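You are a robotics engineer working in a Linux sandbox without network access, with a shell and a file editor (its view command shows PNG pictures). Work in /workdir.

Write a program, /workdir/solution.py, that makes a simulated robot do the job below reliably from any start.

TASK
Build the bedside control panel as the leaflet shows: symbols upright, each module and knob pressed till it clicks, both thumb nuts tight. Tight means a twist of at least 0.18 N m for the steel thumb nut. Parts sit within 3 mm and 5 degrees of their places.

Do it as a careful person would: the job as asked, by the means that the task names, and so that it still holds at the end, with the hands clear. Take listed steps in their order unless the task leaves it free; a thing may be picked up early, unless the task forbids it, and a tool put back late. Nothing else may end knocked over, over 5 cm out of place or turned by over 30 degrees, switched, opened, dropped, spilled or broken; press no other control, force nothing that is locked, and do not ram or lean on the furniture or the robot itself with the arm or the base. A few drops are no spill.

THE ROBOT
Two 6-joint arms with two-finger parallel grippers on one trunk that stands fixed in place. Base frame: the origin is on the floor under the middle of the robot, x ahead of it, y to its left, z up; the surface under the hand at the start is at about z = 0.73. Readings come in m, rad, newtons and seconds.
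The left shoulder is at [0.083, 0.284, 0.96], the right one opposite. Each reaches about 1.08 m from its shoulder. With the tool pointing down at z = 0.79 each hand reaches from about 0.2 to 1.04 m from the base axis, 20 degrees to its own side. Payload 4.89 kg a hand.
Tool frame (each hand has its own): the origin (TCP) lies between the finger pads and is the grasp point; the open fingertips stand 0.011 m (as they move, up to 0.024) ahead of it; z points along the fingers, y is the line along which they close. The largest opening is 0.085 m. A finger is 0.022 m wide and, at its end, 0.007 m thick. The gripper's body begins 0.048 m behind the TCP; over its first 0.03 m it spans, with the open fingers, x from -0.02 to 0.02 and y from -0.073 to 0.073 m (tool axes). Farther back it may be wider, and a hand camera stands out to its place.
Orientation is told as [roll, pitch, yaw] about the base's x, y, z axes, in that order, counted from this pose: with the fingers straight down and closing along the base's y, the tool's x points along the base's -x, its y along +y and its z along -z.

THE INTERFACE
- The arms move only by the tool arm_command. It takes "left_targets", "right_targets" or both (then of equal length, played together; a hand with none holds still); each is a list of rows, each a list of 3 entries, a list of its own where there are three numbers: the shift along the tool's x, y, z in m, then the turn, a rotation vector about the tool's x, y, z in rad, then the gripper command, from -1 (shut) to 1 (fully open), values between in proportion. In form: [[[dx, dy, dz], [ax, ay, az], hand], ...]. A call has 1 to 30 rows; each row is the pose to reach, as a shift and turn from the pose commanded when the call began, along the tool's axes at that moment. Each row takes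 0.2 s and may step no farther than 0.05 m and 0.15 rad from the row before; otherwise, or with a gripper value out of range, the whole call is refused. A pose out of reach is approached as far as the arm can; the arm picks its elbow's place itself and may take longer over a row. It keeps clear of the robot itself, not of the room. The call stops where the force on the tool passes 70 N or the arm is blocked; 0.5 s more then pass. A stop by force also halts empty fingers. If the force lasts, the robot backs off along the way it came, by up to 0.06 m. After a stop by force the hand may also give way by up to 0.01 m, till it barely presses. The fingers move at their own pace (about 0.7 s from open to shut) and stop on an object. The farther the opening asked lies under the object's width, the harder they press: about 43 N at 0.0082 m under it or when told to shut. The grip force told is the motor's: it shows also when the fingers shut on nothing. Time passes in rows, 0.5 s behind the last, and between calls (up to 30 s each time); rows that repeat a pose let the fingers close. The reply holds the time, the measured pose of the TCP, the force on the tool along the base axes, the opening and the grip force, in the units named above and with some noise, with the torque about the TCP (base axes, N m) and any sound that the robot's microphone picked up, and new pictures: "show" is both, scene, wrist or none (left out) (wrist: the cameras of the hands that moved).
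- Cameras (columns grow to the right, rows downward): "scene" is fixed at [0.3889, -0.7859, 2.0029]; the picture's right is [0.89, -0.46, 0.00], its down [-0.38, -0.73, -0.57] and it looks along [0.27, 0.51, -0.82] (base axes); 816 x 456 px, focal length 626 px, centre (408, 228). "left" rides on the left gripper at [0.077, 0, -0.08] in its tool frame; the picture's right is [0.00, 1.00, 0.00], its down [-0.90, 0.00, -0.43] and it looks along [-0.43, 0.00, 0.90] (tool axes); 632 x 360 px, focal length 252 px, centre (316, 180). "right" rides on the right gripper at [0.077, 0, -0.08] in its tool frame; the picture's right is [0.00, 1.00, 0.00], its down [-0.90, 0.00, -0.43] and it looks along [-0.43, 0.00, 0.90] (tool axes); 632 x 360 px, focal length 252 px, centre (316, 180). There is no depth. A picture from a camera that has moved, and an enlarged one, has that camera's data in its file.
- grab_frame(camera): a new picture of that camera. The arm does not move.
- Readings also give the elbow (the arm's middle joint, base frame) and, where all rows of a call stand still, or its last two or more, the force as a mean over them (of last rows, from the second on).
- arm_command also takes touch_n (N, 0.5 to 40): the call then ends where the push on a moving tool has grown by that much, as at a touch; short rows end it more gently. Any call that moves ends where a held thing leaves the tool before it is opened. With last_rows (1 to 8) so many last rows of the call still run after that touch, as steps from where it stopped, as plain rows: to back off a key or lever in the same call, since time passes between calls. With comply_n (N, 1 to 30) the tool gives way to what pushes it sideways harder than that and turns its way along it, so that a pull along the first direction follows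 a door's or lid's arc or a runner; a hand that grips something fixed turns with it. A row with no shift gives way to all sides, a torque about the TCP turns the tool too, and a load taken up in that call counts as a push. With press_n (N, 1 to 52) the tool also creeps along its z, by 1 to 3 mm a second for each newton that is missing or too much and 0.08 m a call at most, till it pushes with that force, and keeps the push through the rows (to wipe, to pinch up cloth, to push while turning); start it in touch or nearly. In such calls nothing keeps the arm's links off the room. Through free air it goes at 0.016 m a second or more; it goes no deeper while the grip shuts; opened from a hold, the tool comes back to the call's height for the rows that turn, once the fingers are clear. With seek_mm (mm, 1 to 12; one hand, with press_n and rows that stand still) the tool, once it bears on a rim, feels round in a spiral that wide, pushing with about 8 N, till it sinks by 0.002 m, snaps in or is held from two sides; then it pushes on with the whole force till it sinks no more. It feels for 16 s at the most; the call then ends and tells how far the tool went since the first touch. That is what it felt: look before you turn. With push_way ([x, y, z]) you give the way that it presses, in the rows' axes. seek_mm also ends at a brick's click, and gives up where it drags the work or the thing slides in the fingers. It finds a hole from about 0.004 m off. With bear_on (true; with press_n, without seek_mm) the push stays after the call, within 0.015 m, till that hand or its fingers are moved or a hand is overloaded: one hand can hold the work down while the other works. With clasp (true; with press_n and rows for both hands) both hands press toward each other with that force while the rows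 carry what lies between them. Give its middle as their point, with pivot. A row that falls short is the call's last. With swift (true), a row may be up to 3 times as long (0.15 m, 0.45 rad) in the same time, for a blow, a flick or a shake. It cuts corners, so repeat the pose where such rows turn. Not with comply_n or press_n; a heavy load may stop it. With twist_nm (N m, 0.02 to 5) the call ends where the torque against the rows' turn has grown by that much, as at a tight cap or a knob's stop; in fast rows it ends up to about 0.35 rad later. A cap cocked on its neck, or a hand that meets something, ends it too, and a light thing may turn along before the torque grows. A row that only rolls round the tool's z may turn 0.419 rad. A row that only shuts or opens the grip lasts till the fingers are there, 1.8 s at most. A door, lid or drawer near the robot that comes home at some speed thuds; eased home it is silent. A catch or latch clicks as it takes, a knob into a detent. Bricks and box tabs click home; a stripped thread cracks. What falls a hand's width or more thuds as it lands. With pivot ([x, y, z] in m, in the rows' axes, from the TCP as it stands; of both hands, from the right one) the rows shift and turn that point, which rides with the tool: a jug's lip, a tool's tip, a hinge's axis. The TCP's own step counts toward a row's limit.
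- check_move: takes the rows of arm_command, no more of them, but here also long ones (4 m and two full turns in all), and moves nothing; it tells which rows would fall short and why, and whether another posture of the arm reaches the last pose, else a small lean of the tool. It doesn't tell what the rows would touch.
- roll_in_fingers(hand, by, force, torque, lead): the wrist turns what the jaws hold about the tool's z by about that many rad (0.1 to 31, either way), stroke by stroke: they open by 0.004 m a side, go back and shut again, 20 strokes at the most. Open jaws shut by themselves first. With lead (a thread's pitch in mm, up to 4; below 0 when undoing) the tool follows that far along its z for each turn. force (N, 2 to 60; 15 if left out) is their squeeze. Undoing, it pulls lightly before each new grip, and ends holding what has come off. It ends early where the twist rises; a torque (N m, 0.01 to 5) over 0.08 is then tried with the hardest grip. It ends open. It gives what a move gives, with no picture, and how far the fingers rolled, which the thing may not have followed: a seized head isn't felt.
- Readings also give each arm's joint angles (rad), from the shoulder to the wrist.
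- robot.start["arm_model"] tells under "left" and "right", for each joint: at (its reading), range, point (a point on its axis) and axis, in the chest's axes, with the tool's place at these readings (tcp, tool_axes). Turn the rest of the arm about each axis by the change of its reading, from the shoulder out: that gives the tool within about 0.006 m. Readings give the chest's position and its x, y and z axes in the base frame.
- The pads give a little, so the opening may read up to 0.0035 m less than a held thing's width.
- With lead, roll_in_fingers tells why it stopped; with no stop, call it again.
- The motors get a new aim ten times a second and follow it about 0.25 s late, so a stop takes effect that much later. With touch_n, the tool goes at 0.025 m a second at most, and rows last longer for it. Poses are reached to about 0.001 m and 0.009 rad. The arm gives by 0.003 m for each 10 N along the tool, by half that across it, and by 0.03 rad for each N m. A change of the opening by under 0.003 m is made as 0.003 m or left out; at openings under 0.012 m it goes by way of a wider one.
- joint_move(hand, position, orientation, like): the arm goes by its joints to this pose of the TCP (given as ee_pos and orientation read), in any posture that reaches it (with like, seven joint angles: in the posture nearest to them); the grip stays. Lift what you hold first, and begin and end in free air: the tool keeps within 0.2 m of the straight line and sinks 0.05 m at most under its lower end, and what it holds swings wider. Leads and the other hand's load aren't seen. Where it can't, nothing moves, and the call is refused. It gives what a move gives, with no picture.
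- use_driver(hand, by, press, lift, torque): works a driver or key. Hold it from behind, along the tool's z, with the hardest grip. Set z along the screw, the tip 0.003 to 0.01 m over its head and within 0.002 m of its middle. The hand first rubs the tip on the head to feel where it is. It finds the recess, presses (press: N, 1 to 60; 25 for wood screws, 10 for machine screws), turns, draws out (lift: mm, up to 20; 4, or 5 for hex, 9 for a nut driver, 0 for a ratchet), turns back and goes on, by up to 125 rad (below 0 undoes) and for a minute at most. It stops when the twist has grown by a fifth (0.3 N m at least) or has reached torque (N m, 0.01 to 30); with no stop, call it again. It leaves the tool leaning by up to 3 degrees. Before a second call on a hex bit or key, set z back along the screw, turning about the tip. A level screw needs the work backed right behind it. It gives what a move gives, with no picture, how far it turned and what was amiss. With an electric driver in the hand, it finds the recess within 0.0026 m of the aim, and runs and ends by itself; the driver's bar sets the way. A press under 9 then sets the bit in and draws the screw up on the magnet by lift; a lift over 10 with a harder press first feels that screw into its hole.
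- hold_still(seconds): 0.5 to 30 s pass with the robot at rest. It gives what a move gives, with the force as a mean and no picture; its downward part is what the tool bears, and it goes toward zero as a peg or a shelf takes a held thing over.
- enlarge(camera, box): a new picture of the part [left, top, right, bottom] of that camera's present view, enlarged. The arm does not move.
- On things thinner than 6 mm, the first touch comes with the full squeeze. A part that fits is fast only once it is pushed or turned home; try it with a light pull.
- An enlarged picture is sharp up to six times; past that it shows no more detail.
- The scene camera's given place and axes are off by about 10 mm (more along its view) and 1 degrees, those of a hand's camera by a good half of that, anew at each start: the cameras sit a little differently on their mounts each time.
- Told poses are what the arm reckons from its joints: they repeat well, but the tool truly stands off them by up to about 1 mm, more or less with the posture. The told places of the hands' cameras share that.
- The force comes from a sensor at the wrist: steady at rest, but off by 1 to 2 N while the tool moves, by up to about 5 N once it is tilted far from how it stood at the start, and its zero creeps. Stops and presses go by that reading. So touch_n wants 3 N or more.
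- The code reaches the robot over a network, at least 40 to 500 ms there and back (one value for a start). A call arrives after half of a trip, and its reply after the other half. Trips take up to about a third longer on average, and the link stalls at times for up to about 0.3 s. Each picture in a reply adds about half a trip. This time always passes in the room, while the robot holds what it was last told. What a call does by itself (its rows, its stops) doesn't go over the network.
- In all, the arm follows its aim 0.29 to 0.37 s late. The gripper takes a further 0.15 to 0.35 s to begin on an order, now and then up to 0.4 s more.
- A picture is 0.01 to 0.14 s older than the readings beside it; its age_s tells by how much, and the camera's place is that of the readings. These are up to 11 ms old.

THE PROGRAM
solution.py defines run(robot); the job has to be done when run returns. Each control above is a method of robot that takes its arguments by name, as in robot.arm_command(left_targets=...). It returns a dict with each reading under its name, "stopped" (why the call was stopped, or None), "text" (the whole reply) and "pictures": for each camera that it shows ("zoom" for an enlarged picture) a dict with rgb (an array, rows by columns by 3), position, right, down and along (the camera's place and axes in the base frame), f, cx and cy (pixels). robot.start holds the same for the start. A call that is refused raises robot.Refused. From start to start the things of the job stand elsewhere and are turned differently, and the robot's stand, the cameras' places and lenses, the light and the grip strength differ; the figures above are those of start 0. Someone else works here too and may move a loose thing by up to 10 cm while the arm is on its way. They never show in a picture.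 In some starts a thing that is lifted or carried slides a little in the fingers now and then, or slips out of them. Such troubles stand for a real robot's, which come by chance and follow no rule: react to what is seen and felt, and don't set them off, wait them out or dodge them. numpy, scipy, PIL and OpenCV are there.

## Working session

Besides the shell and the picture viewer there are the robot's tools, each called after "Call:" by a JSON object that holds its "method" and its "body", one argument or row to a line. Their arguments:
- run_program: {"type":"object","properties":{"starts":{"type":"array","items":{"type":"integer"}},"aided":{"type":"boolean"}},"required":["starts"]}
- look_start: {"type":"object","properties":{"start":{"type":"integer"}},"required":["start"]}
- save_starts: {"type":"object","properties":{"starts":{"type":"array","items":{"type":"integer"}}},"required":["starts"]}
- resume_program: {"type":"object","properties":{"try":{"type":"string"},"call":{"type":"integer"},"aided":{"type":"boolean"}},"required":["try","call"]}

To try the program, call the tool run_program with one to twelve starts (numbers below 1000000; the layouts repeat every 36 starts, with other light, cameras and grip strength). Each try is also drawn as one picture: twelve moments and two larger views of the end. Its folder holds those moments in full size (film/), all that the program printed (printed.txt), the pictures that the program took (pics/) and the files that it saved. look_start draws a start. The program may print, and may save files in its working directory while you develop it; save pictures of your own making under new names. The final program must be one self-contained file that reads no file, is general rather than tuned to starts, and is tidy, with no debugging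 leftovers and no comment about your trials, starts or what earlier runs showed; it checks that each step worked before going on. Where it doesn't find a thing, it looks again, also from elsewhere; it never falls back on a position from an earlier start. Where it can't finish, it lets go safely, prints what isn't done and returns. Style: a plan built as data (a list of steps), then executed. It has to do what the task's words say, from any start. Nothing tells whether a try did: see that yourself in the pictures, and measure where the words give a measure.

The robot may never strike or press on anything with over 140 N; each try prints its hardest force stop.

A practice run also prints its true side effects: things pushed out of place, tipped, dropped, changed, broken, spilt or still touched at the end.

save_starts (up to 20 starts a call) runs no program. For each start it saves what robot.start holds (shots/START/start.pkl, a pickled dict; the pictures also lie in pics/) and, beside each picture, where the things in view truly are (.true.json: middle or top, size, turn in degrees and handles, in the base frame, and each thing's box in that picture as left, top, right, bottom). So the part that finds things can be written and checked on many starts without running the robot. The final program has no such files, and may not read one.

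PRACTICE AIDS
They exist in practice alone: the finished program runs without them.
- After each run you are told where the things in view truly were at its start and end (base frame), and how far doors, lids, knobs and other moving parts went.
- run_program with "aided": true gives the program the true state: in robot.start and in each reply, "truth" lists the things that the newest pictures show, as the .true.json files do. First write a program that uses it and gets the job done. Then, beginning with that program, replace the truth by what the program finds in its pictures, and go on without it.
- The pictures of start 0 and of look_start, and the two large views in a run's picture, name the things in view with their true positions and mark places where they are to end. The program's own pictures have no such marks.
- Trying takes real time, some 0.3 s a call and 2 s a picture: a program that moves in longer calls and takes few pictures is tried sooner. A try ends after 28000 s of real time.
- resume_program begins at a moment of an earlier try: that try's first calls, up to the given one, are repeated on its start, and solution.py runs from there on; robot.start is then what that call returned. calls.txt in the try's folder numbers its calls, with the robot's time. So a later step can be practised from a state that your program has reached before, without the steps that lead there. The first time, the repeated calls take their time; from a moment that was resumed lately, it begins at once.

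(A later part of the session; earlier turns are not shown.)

Call:
{"method": "run_program", "body": {
  "starts": [235,239,240,243,244,269]
}}

```text
start 235: the program ran to its end; ended at 2059 s after 803 calls; force stops 0; side effects: none; picture: runs/040_start235/film.png
truly, at the start (base frame, m): bedside panel base middle [0.785, -0.06, 0.752], turned -89.0 degrees; face plate middle [0.665, -0.437, 0.743], turned -171.0 degrees; reading lamp switch middle [0.949, 0.201, 0.741], turned -83.0 degrees; ceiling light switch middle [0.886, 0.314, 0.741], turned -103.0 degrees; master switch middle [0.82, 0.271, 0.741], turned 32.0 degrees; night light switch middle [1.027, 0.255, 0.741], turned 168.0 degrees; privacy switch middle [0.703, 0.188, 0.741], turned 147.0 degrees; maid call switch middle [0.856, 0.156, 0.741], turned 171.0 degrees; ceiling light switch middle [0.71, 0.26, 0.741], turned -5.0 degrees; reading lamp switch middle [0.742, 0.395, 0.741], turned 9.0 degrees; thermostat module middle [0.652, 0.309, 0.748], turned -5.0 degrees; thermostat knob middle [0.902, -0.128, 0.738], turned 22.0 degrees; socket module middle [0.649, 0.054, 0.744], turned -51.0 degrees; charger module middle [0.547, 0.116, 0.744], turned 64.0 degrees; fan speed module middle [0.969, -0.044, 0.748], turned 99.0 degrees; fan speed knob middle [0.904, -0.075, 0.738], turned -104.0 degrees
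truly, at the end (base frame, m): bedside panel base middle [0.785, -0.06, 0.752], turned -89.0 degrees; face plate middle [0.785, -0.06, 0.769], turned -89.0 degrees; reading lamp switch middle [0.752, -0.15, 0.756], turned -89.0 degrees; ceiling light switch middle [0.752, -0.124, 0.756], turned -89.0 degrees; master switch middle [0.75, -0.022, 0.756], turned -89.0 degrees; night light switch middle [0.751, -0.048, 0.756], turned -89.0 degrees; privacy switch middle [0.751, -0.073, 0.756], turned -89.0 degrees; maid call switch middle [0.752, -0.099, 0.756], turned -89.0 degrees; ceiling light switch middle [0.75, 0.003, 0.756], turned -89.0 degrees; reading lamp switch middle [0.749, 0.028, 0.756], turned -88.0 degrees; thermostat module middle [0.818, 0.017, 0.76], turned -89.0 degrees; thermostat knob middle [0.818, 0.017, 0.778], turned 3.0 degrees; socket module middle [0.818, -0.034, 0.756], turned -89.0 degrees; charger module middle [0.819, -0.085, 0.756], turned -89.0 degrees; fan speed module middle [0.82, -0.136, 0.76], turned -89.0 degrees; fan speed knob middle [0.82, -0.136, 0.778], turned -100.0 degrees
Trying again: the thermostat module is no longer where it was.
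Trying again: the ceiling light switch slipped out of the fingers.
Trying again: the master switch slipped out of the fingers.
Trying again: the night light switch slipped out of the fingers.
Trying again: the privacy switch slipped out of the fingers.
Trying again: the reading lamp switch slipped out of the fingers.
Trying again: the steel thumb nut slipped out of the fingers.
Trying again: the thermostat knob slipped out of the fingers.
Trying again: the fan speed knob slipped out of the fingers.
The panel is built.

start 239: the program ran to its end; ended at 1352 s after 612 calls; force stops 0; side effects: none; picture: runs/040_start239/film.png
truly, at the start (base frame, m): bedside panel base middle [0.679, 0.017, 0.752], turned 96.0 degrees; face plate middle [0.669, -0.391, 0.743], turned 19.0 degrees; reading lamp switch middle [0.653, 0.396, 0.741], turned 116.0 degrees; ceiling light switch middle [0.59, 0.246, 0.741], turned -171.0 degrees; master switch middle [0.715, 0.243, 0.741], turned -179.0 degrees; night light switch middle [0.505, 0.424, 0.741], turned 164.0 degrees; privacy switch middle [0.851, 0.111, 0.741], turned 51.0 degrees; maid call switch middle [0.462, 0.253, 0.741], turned 87.0 degrees; ceiling light switch middle [0.794, 0.2, 0.741], turned 105.0 degrees; reading lamp switch middle [0.651, 0.205, 0.741], turned -168.0 degrees; thermostat module middle [0.942, 0.29, 0.748], turned -98.0 degrees; thermostat knob middle [0.485, -0.146, 0.738], turned 74.0 degrees; socket module middle [0.885, 0.421, 0.744], turned 56.0 degrees; charger module middle [0.753, 0.361, 0.744], turned 38.0 degrees; fan speed module middle [0.843, -0.058, 0.748], turned 139.0 degrees; fan speed knob middle [0.519, 0.035, 0.738], turned -30.0 degrees
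truly, at the end (base frame, m): bedside panel base middle [0.679, 0.017, 0.752], turned 96.0 degrees; face plate middle [0.679, 0.016, 0.769], turned 96.0 degrees; reading lamp switch middle [0.704, 0.109, 0.756], turned 96.0 degrees; ceiling light switch middle [0.706, 0.083, 0.756], turned 96.0 degrees; master switch middle [0.716, -0.018, 0.756], turned 96.0 degrees; night light switch middle [0.714, 0.007, 0.756], turned 96.0 degrees; privacy switch middle [0.711, 0.033, 0.756], turned 96.0 degrees; maid call switch middle [0.709, 0.058, 0.756], turned 96.0 degrees; ceiling light switch middle [0.719, -0.044, 0.756], turned 96.0 degrees; reading lamp switch middle [0.721, -0.069, 0.756], turned 95.0 degrees; thermostat module middle [0.652, -0.063, 0.761], turned 96.0 degrees; thermostat knob middle [0.652, -0.063, 0.779], turned 82.0 degrees; socket module middle [0.647, -0.012, 0.756], turned 95.0 degrees; charger module middle [0.642, 0.039, 0.756], turned 96.0 degrees; fan speed module middle [0.637, 0.09, 0.76], turned 96.0 degrees; fan speed knob middle [0.637, 0.09, 0.778], turned -19.0 degrees
Trying again: the reading lamp switch slipped out of the fingers.
Trying again: the privacy switch slipped out of the fingers.
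Trying again: the face plate is no longer where it was.
Trying again: the steel thumb nut is no longer where it was.
Trying again: the thermostat knob slipped out of the fingers.
The panel is built.

start 240: the program ran to its end; ended at 1670 s after 718 calls; force stops 0; side effects: none; picture: runs/040_start240/film.png
truly, at the start (base frame, m): bedside panel base middle [0.782, -0.068, 0.752], turned -90.0 degrees; face plate middle [0.828, -0.43, 0.743], turned -74.0 degrees; reading lamp switch middle [0.667, 0.141, 0.741], turned 80.0 degrees; ceiling light switch middle [0.721, 0.432, 0.741], turned -162.0 degrees; master switch middle [0.593, 0.196, 0.741], turned 37.0 degrees; night light switch middle [0.755, 0.134, 0.741], turned -16.0 degrees; privacy switch middle [0.599, -0.022, 0.741], turned 84.0 degrees; maid call switch middle [0.858, 0.358, 0.741], turned 176.0 degrees; ceiling light switch middle [0.603, 0.048, 0.741], turned 17.0 degrees; reading lamp switch middle [0.942, 0.432, 0.741], turned -102.0 degrees; thermostat module middle [0.946, 0.267, 0.748], turned -106.0 degrees; thermostat knob middle [0.937, -0.119, 0.738], turned 80.0 degrees; socket module middle [0.79, 0.209, 0.744], turned 131.0 degrees; charger module middle [0.698, 0.34, 0.744], turned 56.0 degrees; fan speed module middle [0.906, 0.068, 0.748], turned -151.0 degrees; fan speed knob middle [0.608, -0.176, 0.738], turned -94.0 degrees
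truly, at the end (base frame, m): bedside panel base middle [0.782, -0.068, 0.752], turned -90.0 degrees; face plate middle [0.782, -0.068, 0.769], turned -90.0 degrees; reading lamp switch middle [0.748, -0.157, 0.756], turned -90.0 degrees; ceiling light switch middle [0.748, -0.131, 0.756], turned -90.0 degrees; master switch middle [0.748, -0.029, 0.756], turned -90.0 degrees; night light switch middle [0.748, -0.055, 0.756], turned -90.0 degrees; privacy switch middle [0.748, -0.08, 0.756], turned -90.0 degrees; maid call switch middle [0.748, -0.106, 0.756], turned -90.0 degrees; ceiling light switch middle [0.748, -0.004, 0.756], turned -90.0 degrees; reading lamp switch middle [0.748, 0.022, 0.756], turned -90.0 degrees; thermostat module middle [0.816, 0.009, 0.76], turned -90.0 degrees; thermostat knob middle [0.816, 0.009, 0.778], turned 134.0 degrees; socket module middle [0.816, -0.042, 0.756], turned 91.0 degrees; charger module middle [0.816, -0.093, 0.756], turned -90.0 degrees; fan speed module middle [0.816, -0.144, 0.76], turned -89.0 degrees; fan speed knob middle [0.816, -0.144, 0.778], turned -123.0 degrees
Trying again: the thermostat module slipped out of the fingers.
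Trying again: the charger module slipped out of the fingers.
Trying again: the reading lamp switch slipped out of the fingers.
Trying again: the maid call switch slipped out of the fingers.
The panel is built.

start 243: the program ran to its end; ended at 1350 s after 576 calls; force stops 0; side effects: none; picture: runs/040_start243/film.png
truly, at the start (base frame, m): bedside panel base middle [0.605, -0.061, 0.752], turned 87.0 degrees; face plate middle [0.772, -0.436, 0.743], turned -165.0 degrees; reading lamp switch middle [0.768, 0.241, 0.741], turned 167.0 degrees; ceiling light switch middle [0.623, 0.401, 0.741], turned 20.0 degrees; master switch middle [0.89, 0.087, 0.741], turned 165.0 degrees; night light switch middle [0.907, 0.197, 0.741], turned 38.0 degrees; privacy switch middle [0.793, 0.108, 0.741], turned -104.0 degrees; maid call switch middle [0.643, 0.156, 0.741], turned 30.0 degrees; ceiling light switch middle [1.079, 0.369, 0.741], turned 31.0 degrees; reading lamp switch middle [0.957, -0.001, 0.741], turned 80.0 degrees; thermostat module middle [0.881, 0.302, 0.748], turned -44.0 degrees; thermostat knob middle [0.788, 0.032, 0.738], turned -40.0 degrees; socket module middle [0.606, 0.316, 0.744], turned 115.0 degrees; charger module middle [0.828, 0.408, 0.744], turned 53.0 degrees; fan speed module middle [0.763, -0.187, 0.748], turned 161.0 degrees; fan speed knob middle [0.863, -0.294, 0.738], turned -111.0 degrees
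truly, at the end (base frame, m): bedside panel base middle [0.604, -0.062, 0.752], turned 87.0 degrees; face plate middle [0.604, -0.061, 0.769], turned -93.0 degrees; reading lamp switch middle [0.633, -0.153, 0.756], turned 87.0 degrees; ceiling light switch middle [0.634, -0.127, 0.756], turned 87.0 degrees; master switch middle [0.636, -0.102, 0.756], turned 87.0 degrees; night light switch middle [0.637, -0.076, 0.756], turned 87.0 degrees; privacy switch middle [0.638, -0.051, 0.756], turned 88.0 degrees; maid call switch middle [0.639, -0.025, 0.756], turned 87.0 degrees; ceiling light switch middle [0.641, 0.0, 0.756], turned 87.0 degrees; reading lamp switch middle [0.642, 0.026, 0.756], turned 87.0 degrees; thermostat module middle [0.566, -0.137, 0.761], turned 87.0 degrees; thermostat knob middle [0.566, -0.136, 0.779], turned -45.0 degrees; socket module middle [0.568, -0.086, 0.756], turned 87.0 degrees; charger module middle [0.571, -0.035, 0.756], turned 87.0 degrees; fan speed module middle [0.573, 0.016, 0.76], turned 87.0 degrees; fan speed knob middle [0.573, 0.016, 0.778], turned -53.0 degrees
Trying again: the charger module slipped out of the fingers.
Trying again: the reading lamp switch slipped out of the fingers.
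The panel is built.

start 244: the program ran to its end; ended at 1860 s after 763 calls; force stops 0; side effects: none; picture: runs/040_start244/film.png
truly, at the start (base frame, m): bedside panel base middle [0.745, -0.089, 0.752], turned 94.0 degrees; face plate middle [0.619, -0.463, 0.743], turned -141.0 degrees; reading lamp switch middle [0.522, 0.21, 0.741], turned 27.0 degrees; ceiling light switch middle [0.679, 0.176, 0.741], turned 139.0 degrees; master switch middle [0.713, 0.369, 0.741], turned 148.0 degrees; night light switch middle [0.698, 0.258, 0.741], turned 178.0 degrees; privacy switch middle [0.847, 0.202, 0.741], turned -59.0 degrees; maid call switch middle [0.856, 0.105, 0.741], turned 32.0 degrees; ceiling light switch middle [0.602, 0.116, 0.741], turned -57.0 degrees; reading lamp switch middle [0.804, 0.375, 0.741], turned -87.0 degrees; thermostat module middle [0.842, 0.28, 0.748], turned 94.0 degrees; thermostat knob middle [0.881, -0.088, 0.738], turned -154.0 degrees; socket module middle [0.77, 0.248, 0.744], turned -55.0 degrees; charger module middle [0.947, 0.393, 0.744], turned 34.0 degrees; fan speed module middle [0.882, 0.024, 0.748], turned -61.0 degrees; fan speed knob middle [0.622, -0.164, 0.738], turned 142.0 degrees
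truly, at the end (base frame, m): bedside panel base middle [0.745, -0.089, 0.752], turned 94.0 degrees; face plate middle [0.745, -0.089, 0.769], turned -86.0 degrees; reading lamp switch middle [0.773, 0.003, 0.756], turned 94.0 degrees; ceiling light switch middle [0.774, -0.023, 0.756], turned 94.0 degrees; master switch middle [0.781, -0.125, 0.756], turned 94.0 degrees; night light switch middle [0.779, -0.099, 0.756], turned 93.0 degrees; privacy switch middle [0.778, -0.074, 0.756], turned 94.0 degrees; maid call switch middle [0.776, -0.048, 0.756], turned 94.0 degrees; ceiling light switch middle [0.783, -0.15, 0.756], turned 94.0 degrees; reading lamp switch middle [0.784, -0.175, 0.756], turned 94.0 degrees; thermostat module middle [0.716, -0.167, 0.76], turned 94.0 degrees; thermostat knob middle [0.881, -0.088, 0.738], turned -154.0 degrees; socket module middle [0.712, -0.116, 0.756], turned -86.0 degrees; charger module middle [0.709, -0.065, 0.756], turned 94.0 degrees; fan speed module middle [0.706, -0.015, 0.761], turned 94.0 degrees; fan speed knob middle [0.622, -0.164, 0.738], turned 142.0 degrees
Trying again: the socket module slipped out of the fingers.
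Trying again: the fan speed module slipped out of the fingers.
Trying again: the ceiling light switch slipped out of the fingers.
Trying again: the ceiling light switch slipped out of the fingers.
Trying again: the ceiling light switch slipped out of the fingers.
Trying again: the steel thumb nut slipped out of the fingers.
Trying again: the steel thumb nut slipped out of the fingers.
Trying again: the steel thumb nut slipped out of the fingers.
Trying again: something lies on the seat of the steel thumb nut.
Trying again: something lies on the seat of the steel thumb nut.
Trying again: the steel thumb nut slipped out of the fingers.
Trying again: something lies on the seat of the steel thumb nut.
Trying again: the stray part slipped out of the fingers.
Trying again: the steel thumb nut slipped out of the fingers.
Stopped: the steel thumb nut slipped out of the fingers.
Not done: steel thumb nut, steel thumb nut, thermostat knob, fan speed knob.

start 269: the program ran to its end; ended at 2791 s after 989 calls; force stops 0; side effects: none; picture: runs/040_start269/film.png
truly, at the start (base frame, m): bedside panel base middle [0.732, -0.068, 0.752], turned -90.0 degrees; face plate middle [0.782, -0.43, 0.743], turned -132.0 degrees; reading lamp switch middle [0.783, 0.268, 0.741], turned 178.0 degrees; ceiling light switch middle [0.79, 0.183, 0.741], turned -128.0 degrees; master switch middle [0.881, 0.274, 0.741], turned -77.0 degrees; night light switch middle [0.584, 0.084, 0.741], turned -116.0 degrees; privacy switch middle [0.802, 0.124, 0.744], turned -75.0 degrees; maid call switch middle [0.741, 0.447, 0.741], turned 42.0 degrees; ceiling light switch middle [0.864, 0.199, 0.741], turned 138.0 degrees; reading lamp switch middle [0.563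, 0.348, 0.741], turned -77.0 degrees; thermostat module middle [0.974, 0.251, 0.748], turned -67.0 degrees; thermostat knob middle [0.857, -0.162, 0.738], turned 59.0 degrees; socket module middle [0.849, 0.04, 0.744], turned 177.0 degrees; charger module middle [0.626, 0.243, 0.744], turned 133.0 degrees; fan speed module middle [0.89, -0.075, 0.748], turned -2.0 degrees; fan speed knob middle [0.587, 0.023, 0.738], turned -131.0 degrees
truly, at the end (base frame, m): bedside panel base middle [0.732, -0.068, 0.752], turned -90.0 degrees; face plate middle [0.782, -0.43, 0.743], turned -132.0 degrees; reading lamp switch middle [0.698, 0.022, 0.756], turned -90.0 degrees; ceiling light switch middle [0.698, -0.004, 0.756], turned -90.0 degrees; master switch middle [0.698, -0.029, 0.756], turned -90.0 degrees; night light switch middle [0.698, -0.055, 0.756], turned -90.0 degrees; privacy switch middle [0.698, -0.08, 0.756], turned -90.0 degrees; maid call switch middle [0.698, -0.106, 0.756], turned -90.0 degrees; ceiling light switch middle [0.698, -0.131, 0.756], turned -90.0 degrees; reading lamp switch middle [0.625, -0.049, 0.744], turned 122.0 degrees; thermostat module middle [0.766, 0.009, 0.76], turned -90.0 degrees; thermostat knob middle [0.857, -0.162, 0.738], turned 59.0 degrees; socket module middle [0.766, -0.042, 0.756], turned 89.0 degrees; charger module middle [0.766, -0.093, 0.756], turned -90.0 degrees; fan speed module middle [0.766, -0.144, 0.76], turned -90.0 degrees; fan speed knob middle [0.587, 0.023, 0.738], turned -131.0 degrees
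Trying again: the thermostat module slipped out of the fingers.
Trying again: the thermostat module slipped out of the fingers.
Trying again: the socket module slipped out of the fingers.
Trying again: the master switch slipped out of the fingers.
Trying again: the night light switch slipped out of the fingers.
Trying again: the maid call switch slipped out of the fingers.
Trying again: the ceiling light switch slipped out of the fingers.
Trying again: the reading lamp switch slipped out of the fingers.
Trying again: the reading lamp switch slipped out of the fingers.
Trying again: the reading lamp switch is not to be seen.
Trying again: the reading lamp switch is not to be seen.
Trying again: the reading lamp switch is not to be seen.
Trying again: the reading lamp switch slipped out of the fingers.
Trying again: the reading lamp switch slipped out of the fingers.
Trying again: the reading lamp switch slipped out of the fingers.
Trying again: the reading lamp switch slipped out of the fingers.
Stopped: the reading lamp switch slipped out of the fingers.
Not done: reading lamp switch, face plate, steel thumb nut, steel thumb nut, thermostat knob, fan speed knob.
```

```bash
cd /workdir; grep -n "INJECT\|TROUBLE\|stray" runs/040_start244/log.txt | cut -c1-220; echo ------; grep -n "INJECT\|TROUBLE\|stray" runs/040_start269/log.txt | cut -c1-220
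```

```text
53:[78 162] INJECT socket module 2 3
55:[80 166] TROUBLE the socket module slipped out of the fingers (0.7715 0.2465 0.7673) 
115:[123 270] INJECT fan speed module 1 3
117:[125 273] TROUBLE the fan speed module slipped out of the fingers (0.8807 0.0275 0.7589) 
129:[145 347]   round stray None
130:[145 347]   stray None cpu 187
242:[244 584] INJECT ceiling light switch 2 3
244:[246 588] TROUBLE the ceiling light switch slipped out of the fingers (0.5960 0.1261 0.7567) 
255:[266 645]   round stray None
256:[266 645]   stray None cpu 327
279:[285 716] INJECT ceiling light switch 1 3
281:[287 719] TROUBLE the ceiling light switch slipped out of the fingers (0.5517 0.0231 0.7687) 
292:[304 761]   round stray None
293:[304 761]   stray None cpu 364
474:[439 1047] INJECT ceiling light switch 10 15
476:[441 1052] TROUBLE the ceiling light switch slipped out of the fingers (0.6037 0.0907 0.8282) 
485:[461 1112]   round stray None
486:[461 1112]   stray None cpu 407
601:[545 1293] INJECT steel thumb nut 2 3
603:[547 1296] TROUBLE the steel thumb nut slipped out of the fingers (0.8992 -0.1733 0.7551) 
612:[565 1327]   round stray None
613:[565 1327]   stray None cpu 431
620:[570 1356] INJECT steel thumb nut 4 5
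622:[572 1359] TROUBLE the steel thumb nut slipped out of the fingers (0.8311 -0.1907 0.8251) 
631:[594 1401]   round stray None
632:[594 1401]   stray None cpu 451
638:[598 1425] INJECT steel thumb nut 2 3
640:[600 1428] TROUBLE the steel thumb nut slipped out of the fingers (0.5159 -0.1008 0.7557) 
650:[621 1475]   round stray None
651:[621 1475]   stray None cpu 479
666:[630 1507] TROUBLE something lies on the seat of the steel thumb nut (0.7531 -0.2087 0.7704) 
684:[656 1559]   round stray None
685:[656 1559]   stray None cpu 507
700:[665 1590] TROUBLE something lies on the seat of the steel thumb nut (0.7523 -0.2091 0.7703) 
701:[666 1592] INJECT steel thumb nut 3 4
703:[668 1595] TROUBLE the steel thumb nut slipped out of the fingers (0.7527 -0.2130 0.8611) 
714:[689 1641]   round stray None
715:[689 1641]   stray None cpu 536
730:[698 1672] TROUBLE something lies on the seat of the steel thumb nut (0.7527 -0.2088 0.7707) 
749:[725 1734]   round stray [ 0.7385 -0.2154  0.7831]
754:[730 1762] INJECT stray part 3 4
756:[732 1765] TROUBLE the stray part slipped out of the fingers (0.7423 -0.2695 0.8668) 
766:[753 1823]   round stray None
767:[753 1823]   stray None cpu 607
774:[758 1850] INJECT steel thumb nut 4 7
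776:[760 1854] TROUBLE the steel thumb nut slipped out of the fingers (0.6897 -0.1596 0.8257) 
777:[760 1854] TROUBLE the work ends None 
------
32:[65 153] INJECT thermostat module 5 13
34:[67 157] TROUBLE the thermostat module slipped out of the fingers (0.7363 0.0708 0.8283) 
51:[86 226]   round stray None
52:[86 226]   stray (231, array([0.746, 0.089, 0.772]), array([0.028, 0.017]), array([0.764, 0.778, 0.782])) cpu 172
87:[119 348] INJECT thermostat module 2 3
89:[121 352] TROUBLE the thermostat module slipped out of the fingers (0.5238 -0.1011 0.7677) 
102:[142 409]   round stray None
103:[142 409]   stray None cpu 245
133:[164 482] INJECT socket module 5 13
135:[166 486] TROUBLE the socket module slipped out of the fingers (0.8486 0.0384 0.8384) 
153:[188 556]   round stray None
154:[188 556]   stray None cpu 333
333:[320 851] INJECT master switch 1 3
335:[322 855] TROUBLE the master switch slipped out of the fingers (0.8812 0.2735 0.7553) 
418:[385 992] INJECT night light switch 5 6
420:[387 997] TROUBLE the night light switch slipped out of the fingers (0.6563 0.0130 0.8380) 
475:[433 1092] INJECT maid call switch 2 3
477:[435 1096] TROUBLE the maid call switch slipped out of the fingers (0.5250 -0.0997 0.7688) 
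487:[454 1141]   round stray None
488:[454 1141]   stray None cpu 393
523:[479 1215] TROUBLE the ceiling light switch slipped out of the fingers (0.6499 0.1745 0.8269) 
534:[501 1270]   round stray None
535:[501 1270]   stray None cpu 424
581:[536 1365] INJECT reading lamp switch 9 14
583:[538 1370] TROUBLE the reading lamp switch slipped out of the fingers (0.6461 0.1873 0.8258) 
594:[557 1411]   round stray None
595:[557 1411]   stray None cpu 457
619:[576 1480] INJECT reading lamp switch 4 8
621:[578 1484] TROUBLE the reading lamp switch slipped out of the fingers (0.6865 -0.0786 0.8377) 
633:[601 1542]   round stray None
634:[601 1542]   stray None cpu 495
644:[639 1656]   round stray None
645:[639 1656]   stray None cpu 570
651:[650 1701]   round stray None
652:[650 1701]   stray None cpu 593
655:[660 1741]   round stray None
656:[660 1741]   stray None cpu 612
657:[660 1741] TROUBLE the reading lamp switch is not to be seen None 
665:[674 1786]   round stray None
666:[674 1786]   stray None cpu 636
676:[712 1900]   round stray None
677:[712 1900]   stray None cpu 715
683:[723 1952]   round stray None
684:[723 1952]   stray None cpu 738
687:[734 1997]   round stray None
688:[734 1997]   stray None cpu 752
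689:[734 1997] TROUBLE the reading lamp switch is not to be seen None 
697:[748 2036]   round stray None
698:[748 2036]   stray None cpu 774
708:[786 2149]   round stray None
709:[786 2149]   stray None cpu 838
715:[796 2188]   round stray None
716:[796 2188]   stray None cpu 855
719:[807 2228]   round stray None
720:[807 2228]   stray None cpu 873
721:[807 2228] TROUBLE the reading lamp switch is not to be seen None 
729:[820 2266]   round stray None
730:[820 2266]   stray None cpu 893
740:[857 2370]   round stray None
741:[857 2370]   stray (131, array([ 0.749, -0.057,  0.791]), array([0.045, 0.015]), array([0.786, 0.796, 0.796])) cpu 956
773:[886 2476] INJECT reading lamp switch 2 3
775:[888 2480] TROUBLE the reading lamp switch slipped out of the fingers (0.5254 -0.1122 0.7541) 
787:[909 2525]   round stray None
788:[909 2525]   stray None cpu 1016
810:[924 2588] INJECT reading lamp switch 9 22
812:[926 2593] TROUBLE the reading lamp switch slipped out of the fingers (0.5351 -0.1017 0.8375) 
825:[948 2643]   round stray None
826:[948 2643]   stray None cpu 1056
832:[953 2688] INJECT reading lamp switch 1 3
834:[955 2692] TROUBLE the reading lamp switch slipped out of the fingers (0.5999 -0.1296 0.7682) 
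847:[977 2740]   round stray None
848:[977 2740]   stray None cpu 1091
857:[984 2780] INJECT reading lamp switch 11 14
859:[986 2786] TROUBLE the reading lamp switch slipped out of the fingers (0.6161 -0.0956 0.8258) 
860:[986 2786] TROUBLE the work ends None 
```

```bash
cd /workdir; wc -l src/main.py; cat mk.sh; cat dev/hooks.py
```

```text
2055 src/main.py
cd /workdir; (cat src/main.py; echo; echo "INJECT = ${1:-0}"; cat dev/hooks.py; [ -n "$2" ] && cat $2) > solution.py; python -c "import ast;ast.parse(open('solution.py').read());print('ok')"


# ================= development hooks
import pickle, sys, time, traceback, resource, os
_log = open('log.txt', 'w', buffering=1)
_S = {'clock': 0, 'n': 0, 'depth': 0, 'img': 0, 'step': ''}
def _L(*a): print('[%d %.0f]' % (_S['n'], _S['clock']), *a, file=_log)
def _p(T): return '(%.4f %.4f %.4f)' % tuple(T[:3, 3])
def _names(sh): return next((k for k, v in globals().items() if v is sh and k.isupper()), 'PANEL')
def _draw(v, shape, T, screens=(), tag=''):
    im = v.pixels.clip(0, 255).astype(np.uint8)
    e = Edges(v, shape, T, screens)
    if len(e.points):
        o, c = e.nearest(2)
        for u, oo, cc in zip(e.at, o, c):
            cv2.circle(im, tuple(int(x) for x in u * 16), 14, (0, 255, 0) if abs(oo) < 1.2 and cc > .5 else (255, 0, 255), -1, cv2.LINE_AA, 4)
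    cv2.putText(im, tag, (4, 14), 0, .45, (255, 255, 0), 1)
    cv2.imwrite('f%04d_%d.jpg' % (_S['n'], _S['img']), im[..., ::-1], [1, 85]); _S['img'] += 1
_rng = np.random.default_rng(int(time.time() * 1000) % 100000)
if INJECT: Worker.ATTEMPTS = 9
class _Spy:
    def __init__(s, r): s._r = r; s.start = r.start; s.Refused = r.Refused
    def __getattr__(s, k):
        def f(**kw):
            if k == 'arm_command' and INJECT and 'w' in _S and len(kw) == 1:
                (key, rows), = kw.items(); arm = next(a for a in _S['w'].arms if a.side in key)
                if arm.load and arm.load.kind is not FACE_PLATE and len(rows) > 2 and _rng.random() < INJECT * (2 if arm.load.sort.round else 1):
                    j = int(_rng.integers(1, len(rows))); rows = (rows + rows[-1:] * 4)[:j + 3]
                    rows = [[a, b, g if i < j else 2 * (arm.load_width + .012) / .085 - 1] for i, (a, b, g) in enumerate(rows)]
                    _L('INJECT', arm.load.kind.name, j, len(kw[key])); s._r.arm_command(**{key: rows}); _S['n'] += 1
                    kw = {key: [[[0, 0, 0], [0, 0, 0], -1]]}
            r = getattr(s._r, k)(**kw); _S['n'] += 1; _S['clock'] = r.get('clock', _S['clock'])
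            if k == 'arm_command':
                h = 'left' if 'left_targets' in kw else 'right'; o = {a: b for a, b in kw.items() if 'targets' not in a and a != 'push_way'}
                extra = [l for l in r['text'].split('\n') if not l.startswith(('left_', 'right_', 'chest', 'clock', 'right joints', 'left joints', 'stops so far', 'heard', 'stopped')) and l.strip()]
                if o or r.get('stopped') or r.get('heard') or extra or len(kw[h + '_targets']) == 1 or not any(np.any(r_[:2]) for r_ in kw[h + '_targets']):
                    _L('   ', h[0], o, r[h + '_ee_pos'], 'F', r[h + '_ft_force'], 'Tz', r[h + '_torque'][2], 'w', r[h + '_width'], r.get('stopped') or '', r.get('heard') or '', extra or '')
            return r
        return f
_align = align
def align(shape, T, views, span, slack=0.0, axes=np.eye(3), screens=()):
    T2, s = _align(shape, T, views, span, slack, axes, screens)
    who = sys._getframe(1).f_code.co_name
    if who not in ('best_reading', 'take_stock', '<listcomp>', 'pin_down', 'odd_guesses', 'find_plate', 'find_round_stray'):
        d = axes.T @ (T2[:3, 3] - T[:3, 3]) * 1000; w = axes.T @ turn_vector(T2[:3, :3] @ T[:3, :3].T) / DEG
        tag = '%s %s sup %.2f d %s w %s' % (who, _names(shape), s, d.round(1), w.round(1))
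        _L('  ', tag, _p(T2))
        if views: _draw(views[0], shape, T2, screens, tag)
    return T2, s
_cal = calibrate
def calibrate(shape, T, views, far):
    T2, s = _cal(shape, T, views, far); _L('calibrate', len(views), _p(T2), '%.2f' % s, (views[0].mount * 1000).round(1), 'yaw %.2f' % math.degrees(math.atan2(T2[1, 0], T2[0, 0])))
    return T2, s
def _wrap(cls, name, post=None):
    f = getattr(cls, name)
    def g(self, *a, **k):
        r = f(self, *a, **k); post(self, r, *a, **k); return r
    setattr(cls, name, g)
def _desc(p): return '%s %s up%s sup %.2f %s' % (p.kind.name, _p(p.T), np.rint(p.T[2, :3]).astype(int), p.support, sorted(round(float(m), 1) for m in p.misfit.values())[:2])
_wrap(Worker, 'take_stock', lambda w, r, v, around=None: [_L('stock', len(w.room.loose), 'cpu %.0f' % time.process_time())] + [_L('     ', _desc(p)) for p in w.room.loose if around is None or np.linalg.norm(p.T[:2, 3] - around[:2]) < .2])
_wrap(Worker, 'inspect', lambda w, r, arm, p: _L('   read', r, _desc(p)))
_wrap(Worker, 'pick', lambda w, r, p, c: r and _L('  picked', p.kind.name, r.arm.side, 'cost %.1f' % r.cost, 'hold z', r.hold[:3, 2].round(2), 'y', r.hold[:3, 1].round(1), 'up', r.up.round()))
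_wrap(Worker, 'set_down', lambda w, r, arm, T: _L('  set down', _p(T)))
_pm = print_match
def print_match(kind, T, views):
    m = _pm(kind, T, views)
    if sys._getframe(1).f_code.co_name == 'sits': _L('   seat print', m)
    if sys._getframe(1).f_code.co_name == 'check_print' and (m or 0) > .4: _L('   hand print', kind.name[:6], round(m, 2))
    return m
_wrap(Worker, 'slide_base', lambda w, r, s: _L('  slid', s, _p(w.room.base)))
_fs = find_stray
def find_stray(views, grid, known, floor):
    b = _fs(views, grid, known, floor)
    _L('  stray', None if b is None else (len(b), b.mean(0).round(3), np.round(cv2.minAreaRect(b[:, :2].astype(np.float32))[1], 3), np.percentile(b[:, 2], (5, 80, 95)).round(3)), 'cpu %.0f' % time.process_time())
    ims = []
    for v in views[:4]:
        im = v.pixels.clip(0, 255).astype(np.uint8)
        if b is not None:
            for u in v.project(b[::3]).astype(int).clip(0, v.size - 1): im[u[1], u[0]] = (0, 255, 0)
        ims.append(im[:300, 116:516])
    cv2.imwrite('s%04d.jpg' % _S['n'], np.hstack(ims)[..., ::-1], [1, 85])
    w = _S['w']; pickle.dump(dict(mount=views[0].mount, told=[v.told for v in views], known=known.astype(np.float16), low=grid.low, floor=floor, n=_S['n']), open('s%04d.pkl' % _S['n'], 'wb'))
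    return b
_frs = find_round_stray
def find_round_stray(*a):
    b = _frs(*a); _L('  round stray', None if b is None else b.mean(0).round(4)); return b
_lower = Arm.lower
def _lo(self, T, touch):
    before = (T[:3, 3] - self.T[:3, 3]) * 1000
    r = _lower(self, T, touch); _L('    lower from', before.round(1), 'short %.1f' % (r * 1000), 'off', ((self.T[:2, 3] - T[:2, 3]) * 1000).round(1), '%.1f deg' % (gap(self.T, T)[1] / DEG)); return r
Arm.lower = _lo
_do = Worker.do
def _d(self, step):
    _L('STEP', step.action.__name__, step.kind and step.kind.name, 'cpu %.0f' % time.process_time(), 'mem', resource.getrusage(0).ru_maxrss // 1024)
    _S['w'] = self; _do(self, step)
Worker.do = _d
_ti = Trouble.__init__
def _t(self, what, near=None): _ti(self, what, near); _L('TROUBLE', what, None if near is None else _p(near), traceback.format_exc() if 'worked out' in what else '')
Trouble.__init__ = _t
_run = run
def run(robot):
    try: _run(_Spy(robot))
    except Exception: _L(traceback.format_exc()); raise
    _L('END cpu %.0f' % time.process_time())
```

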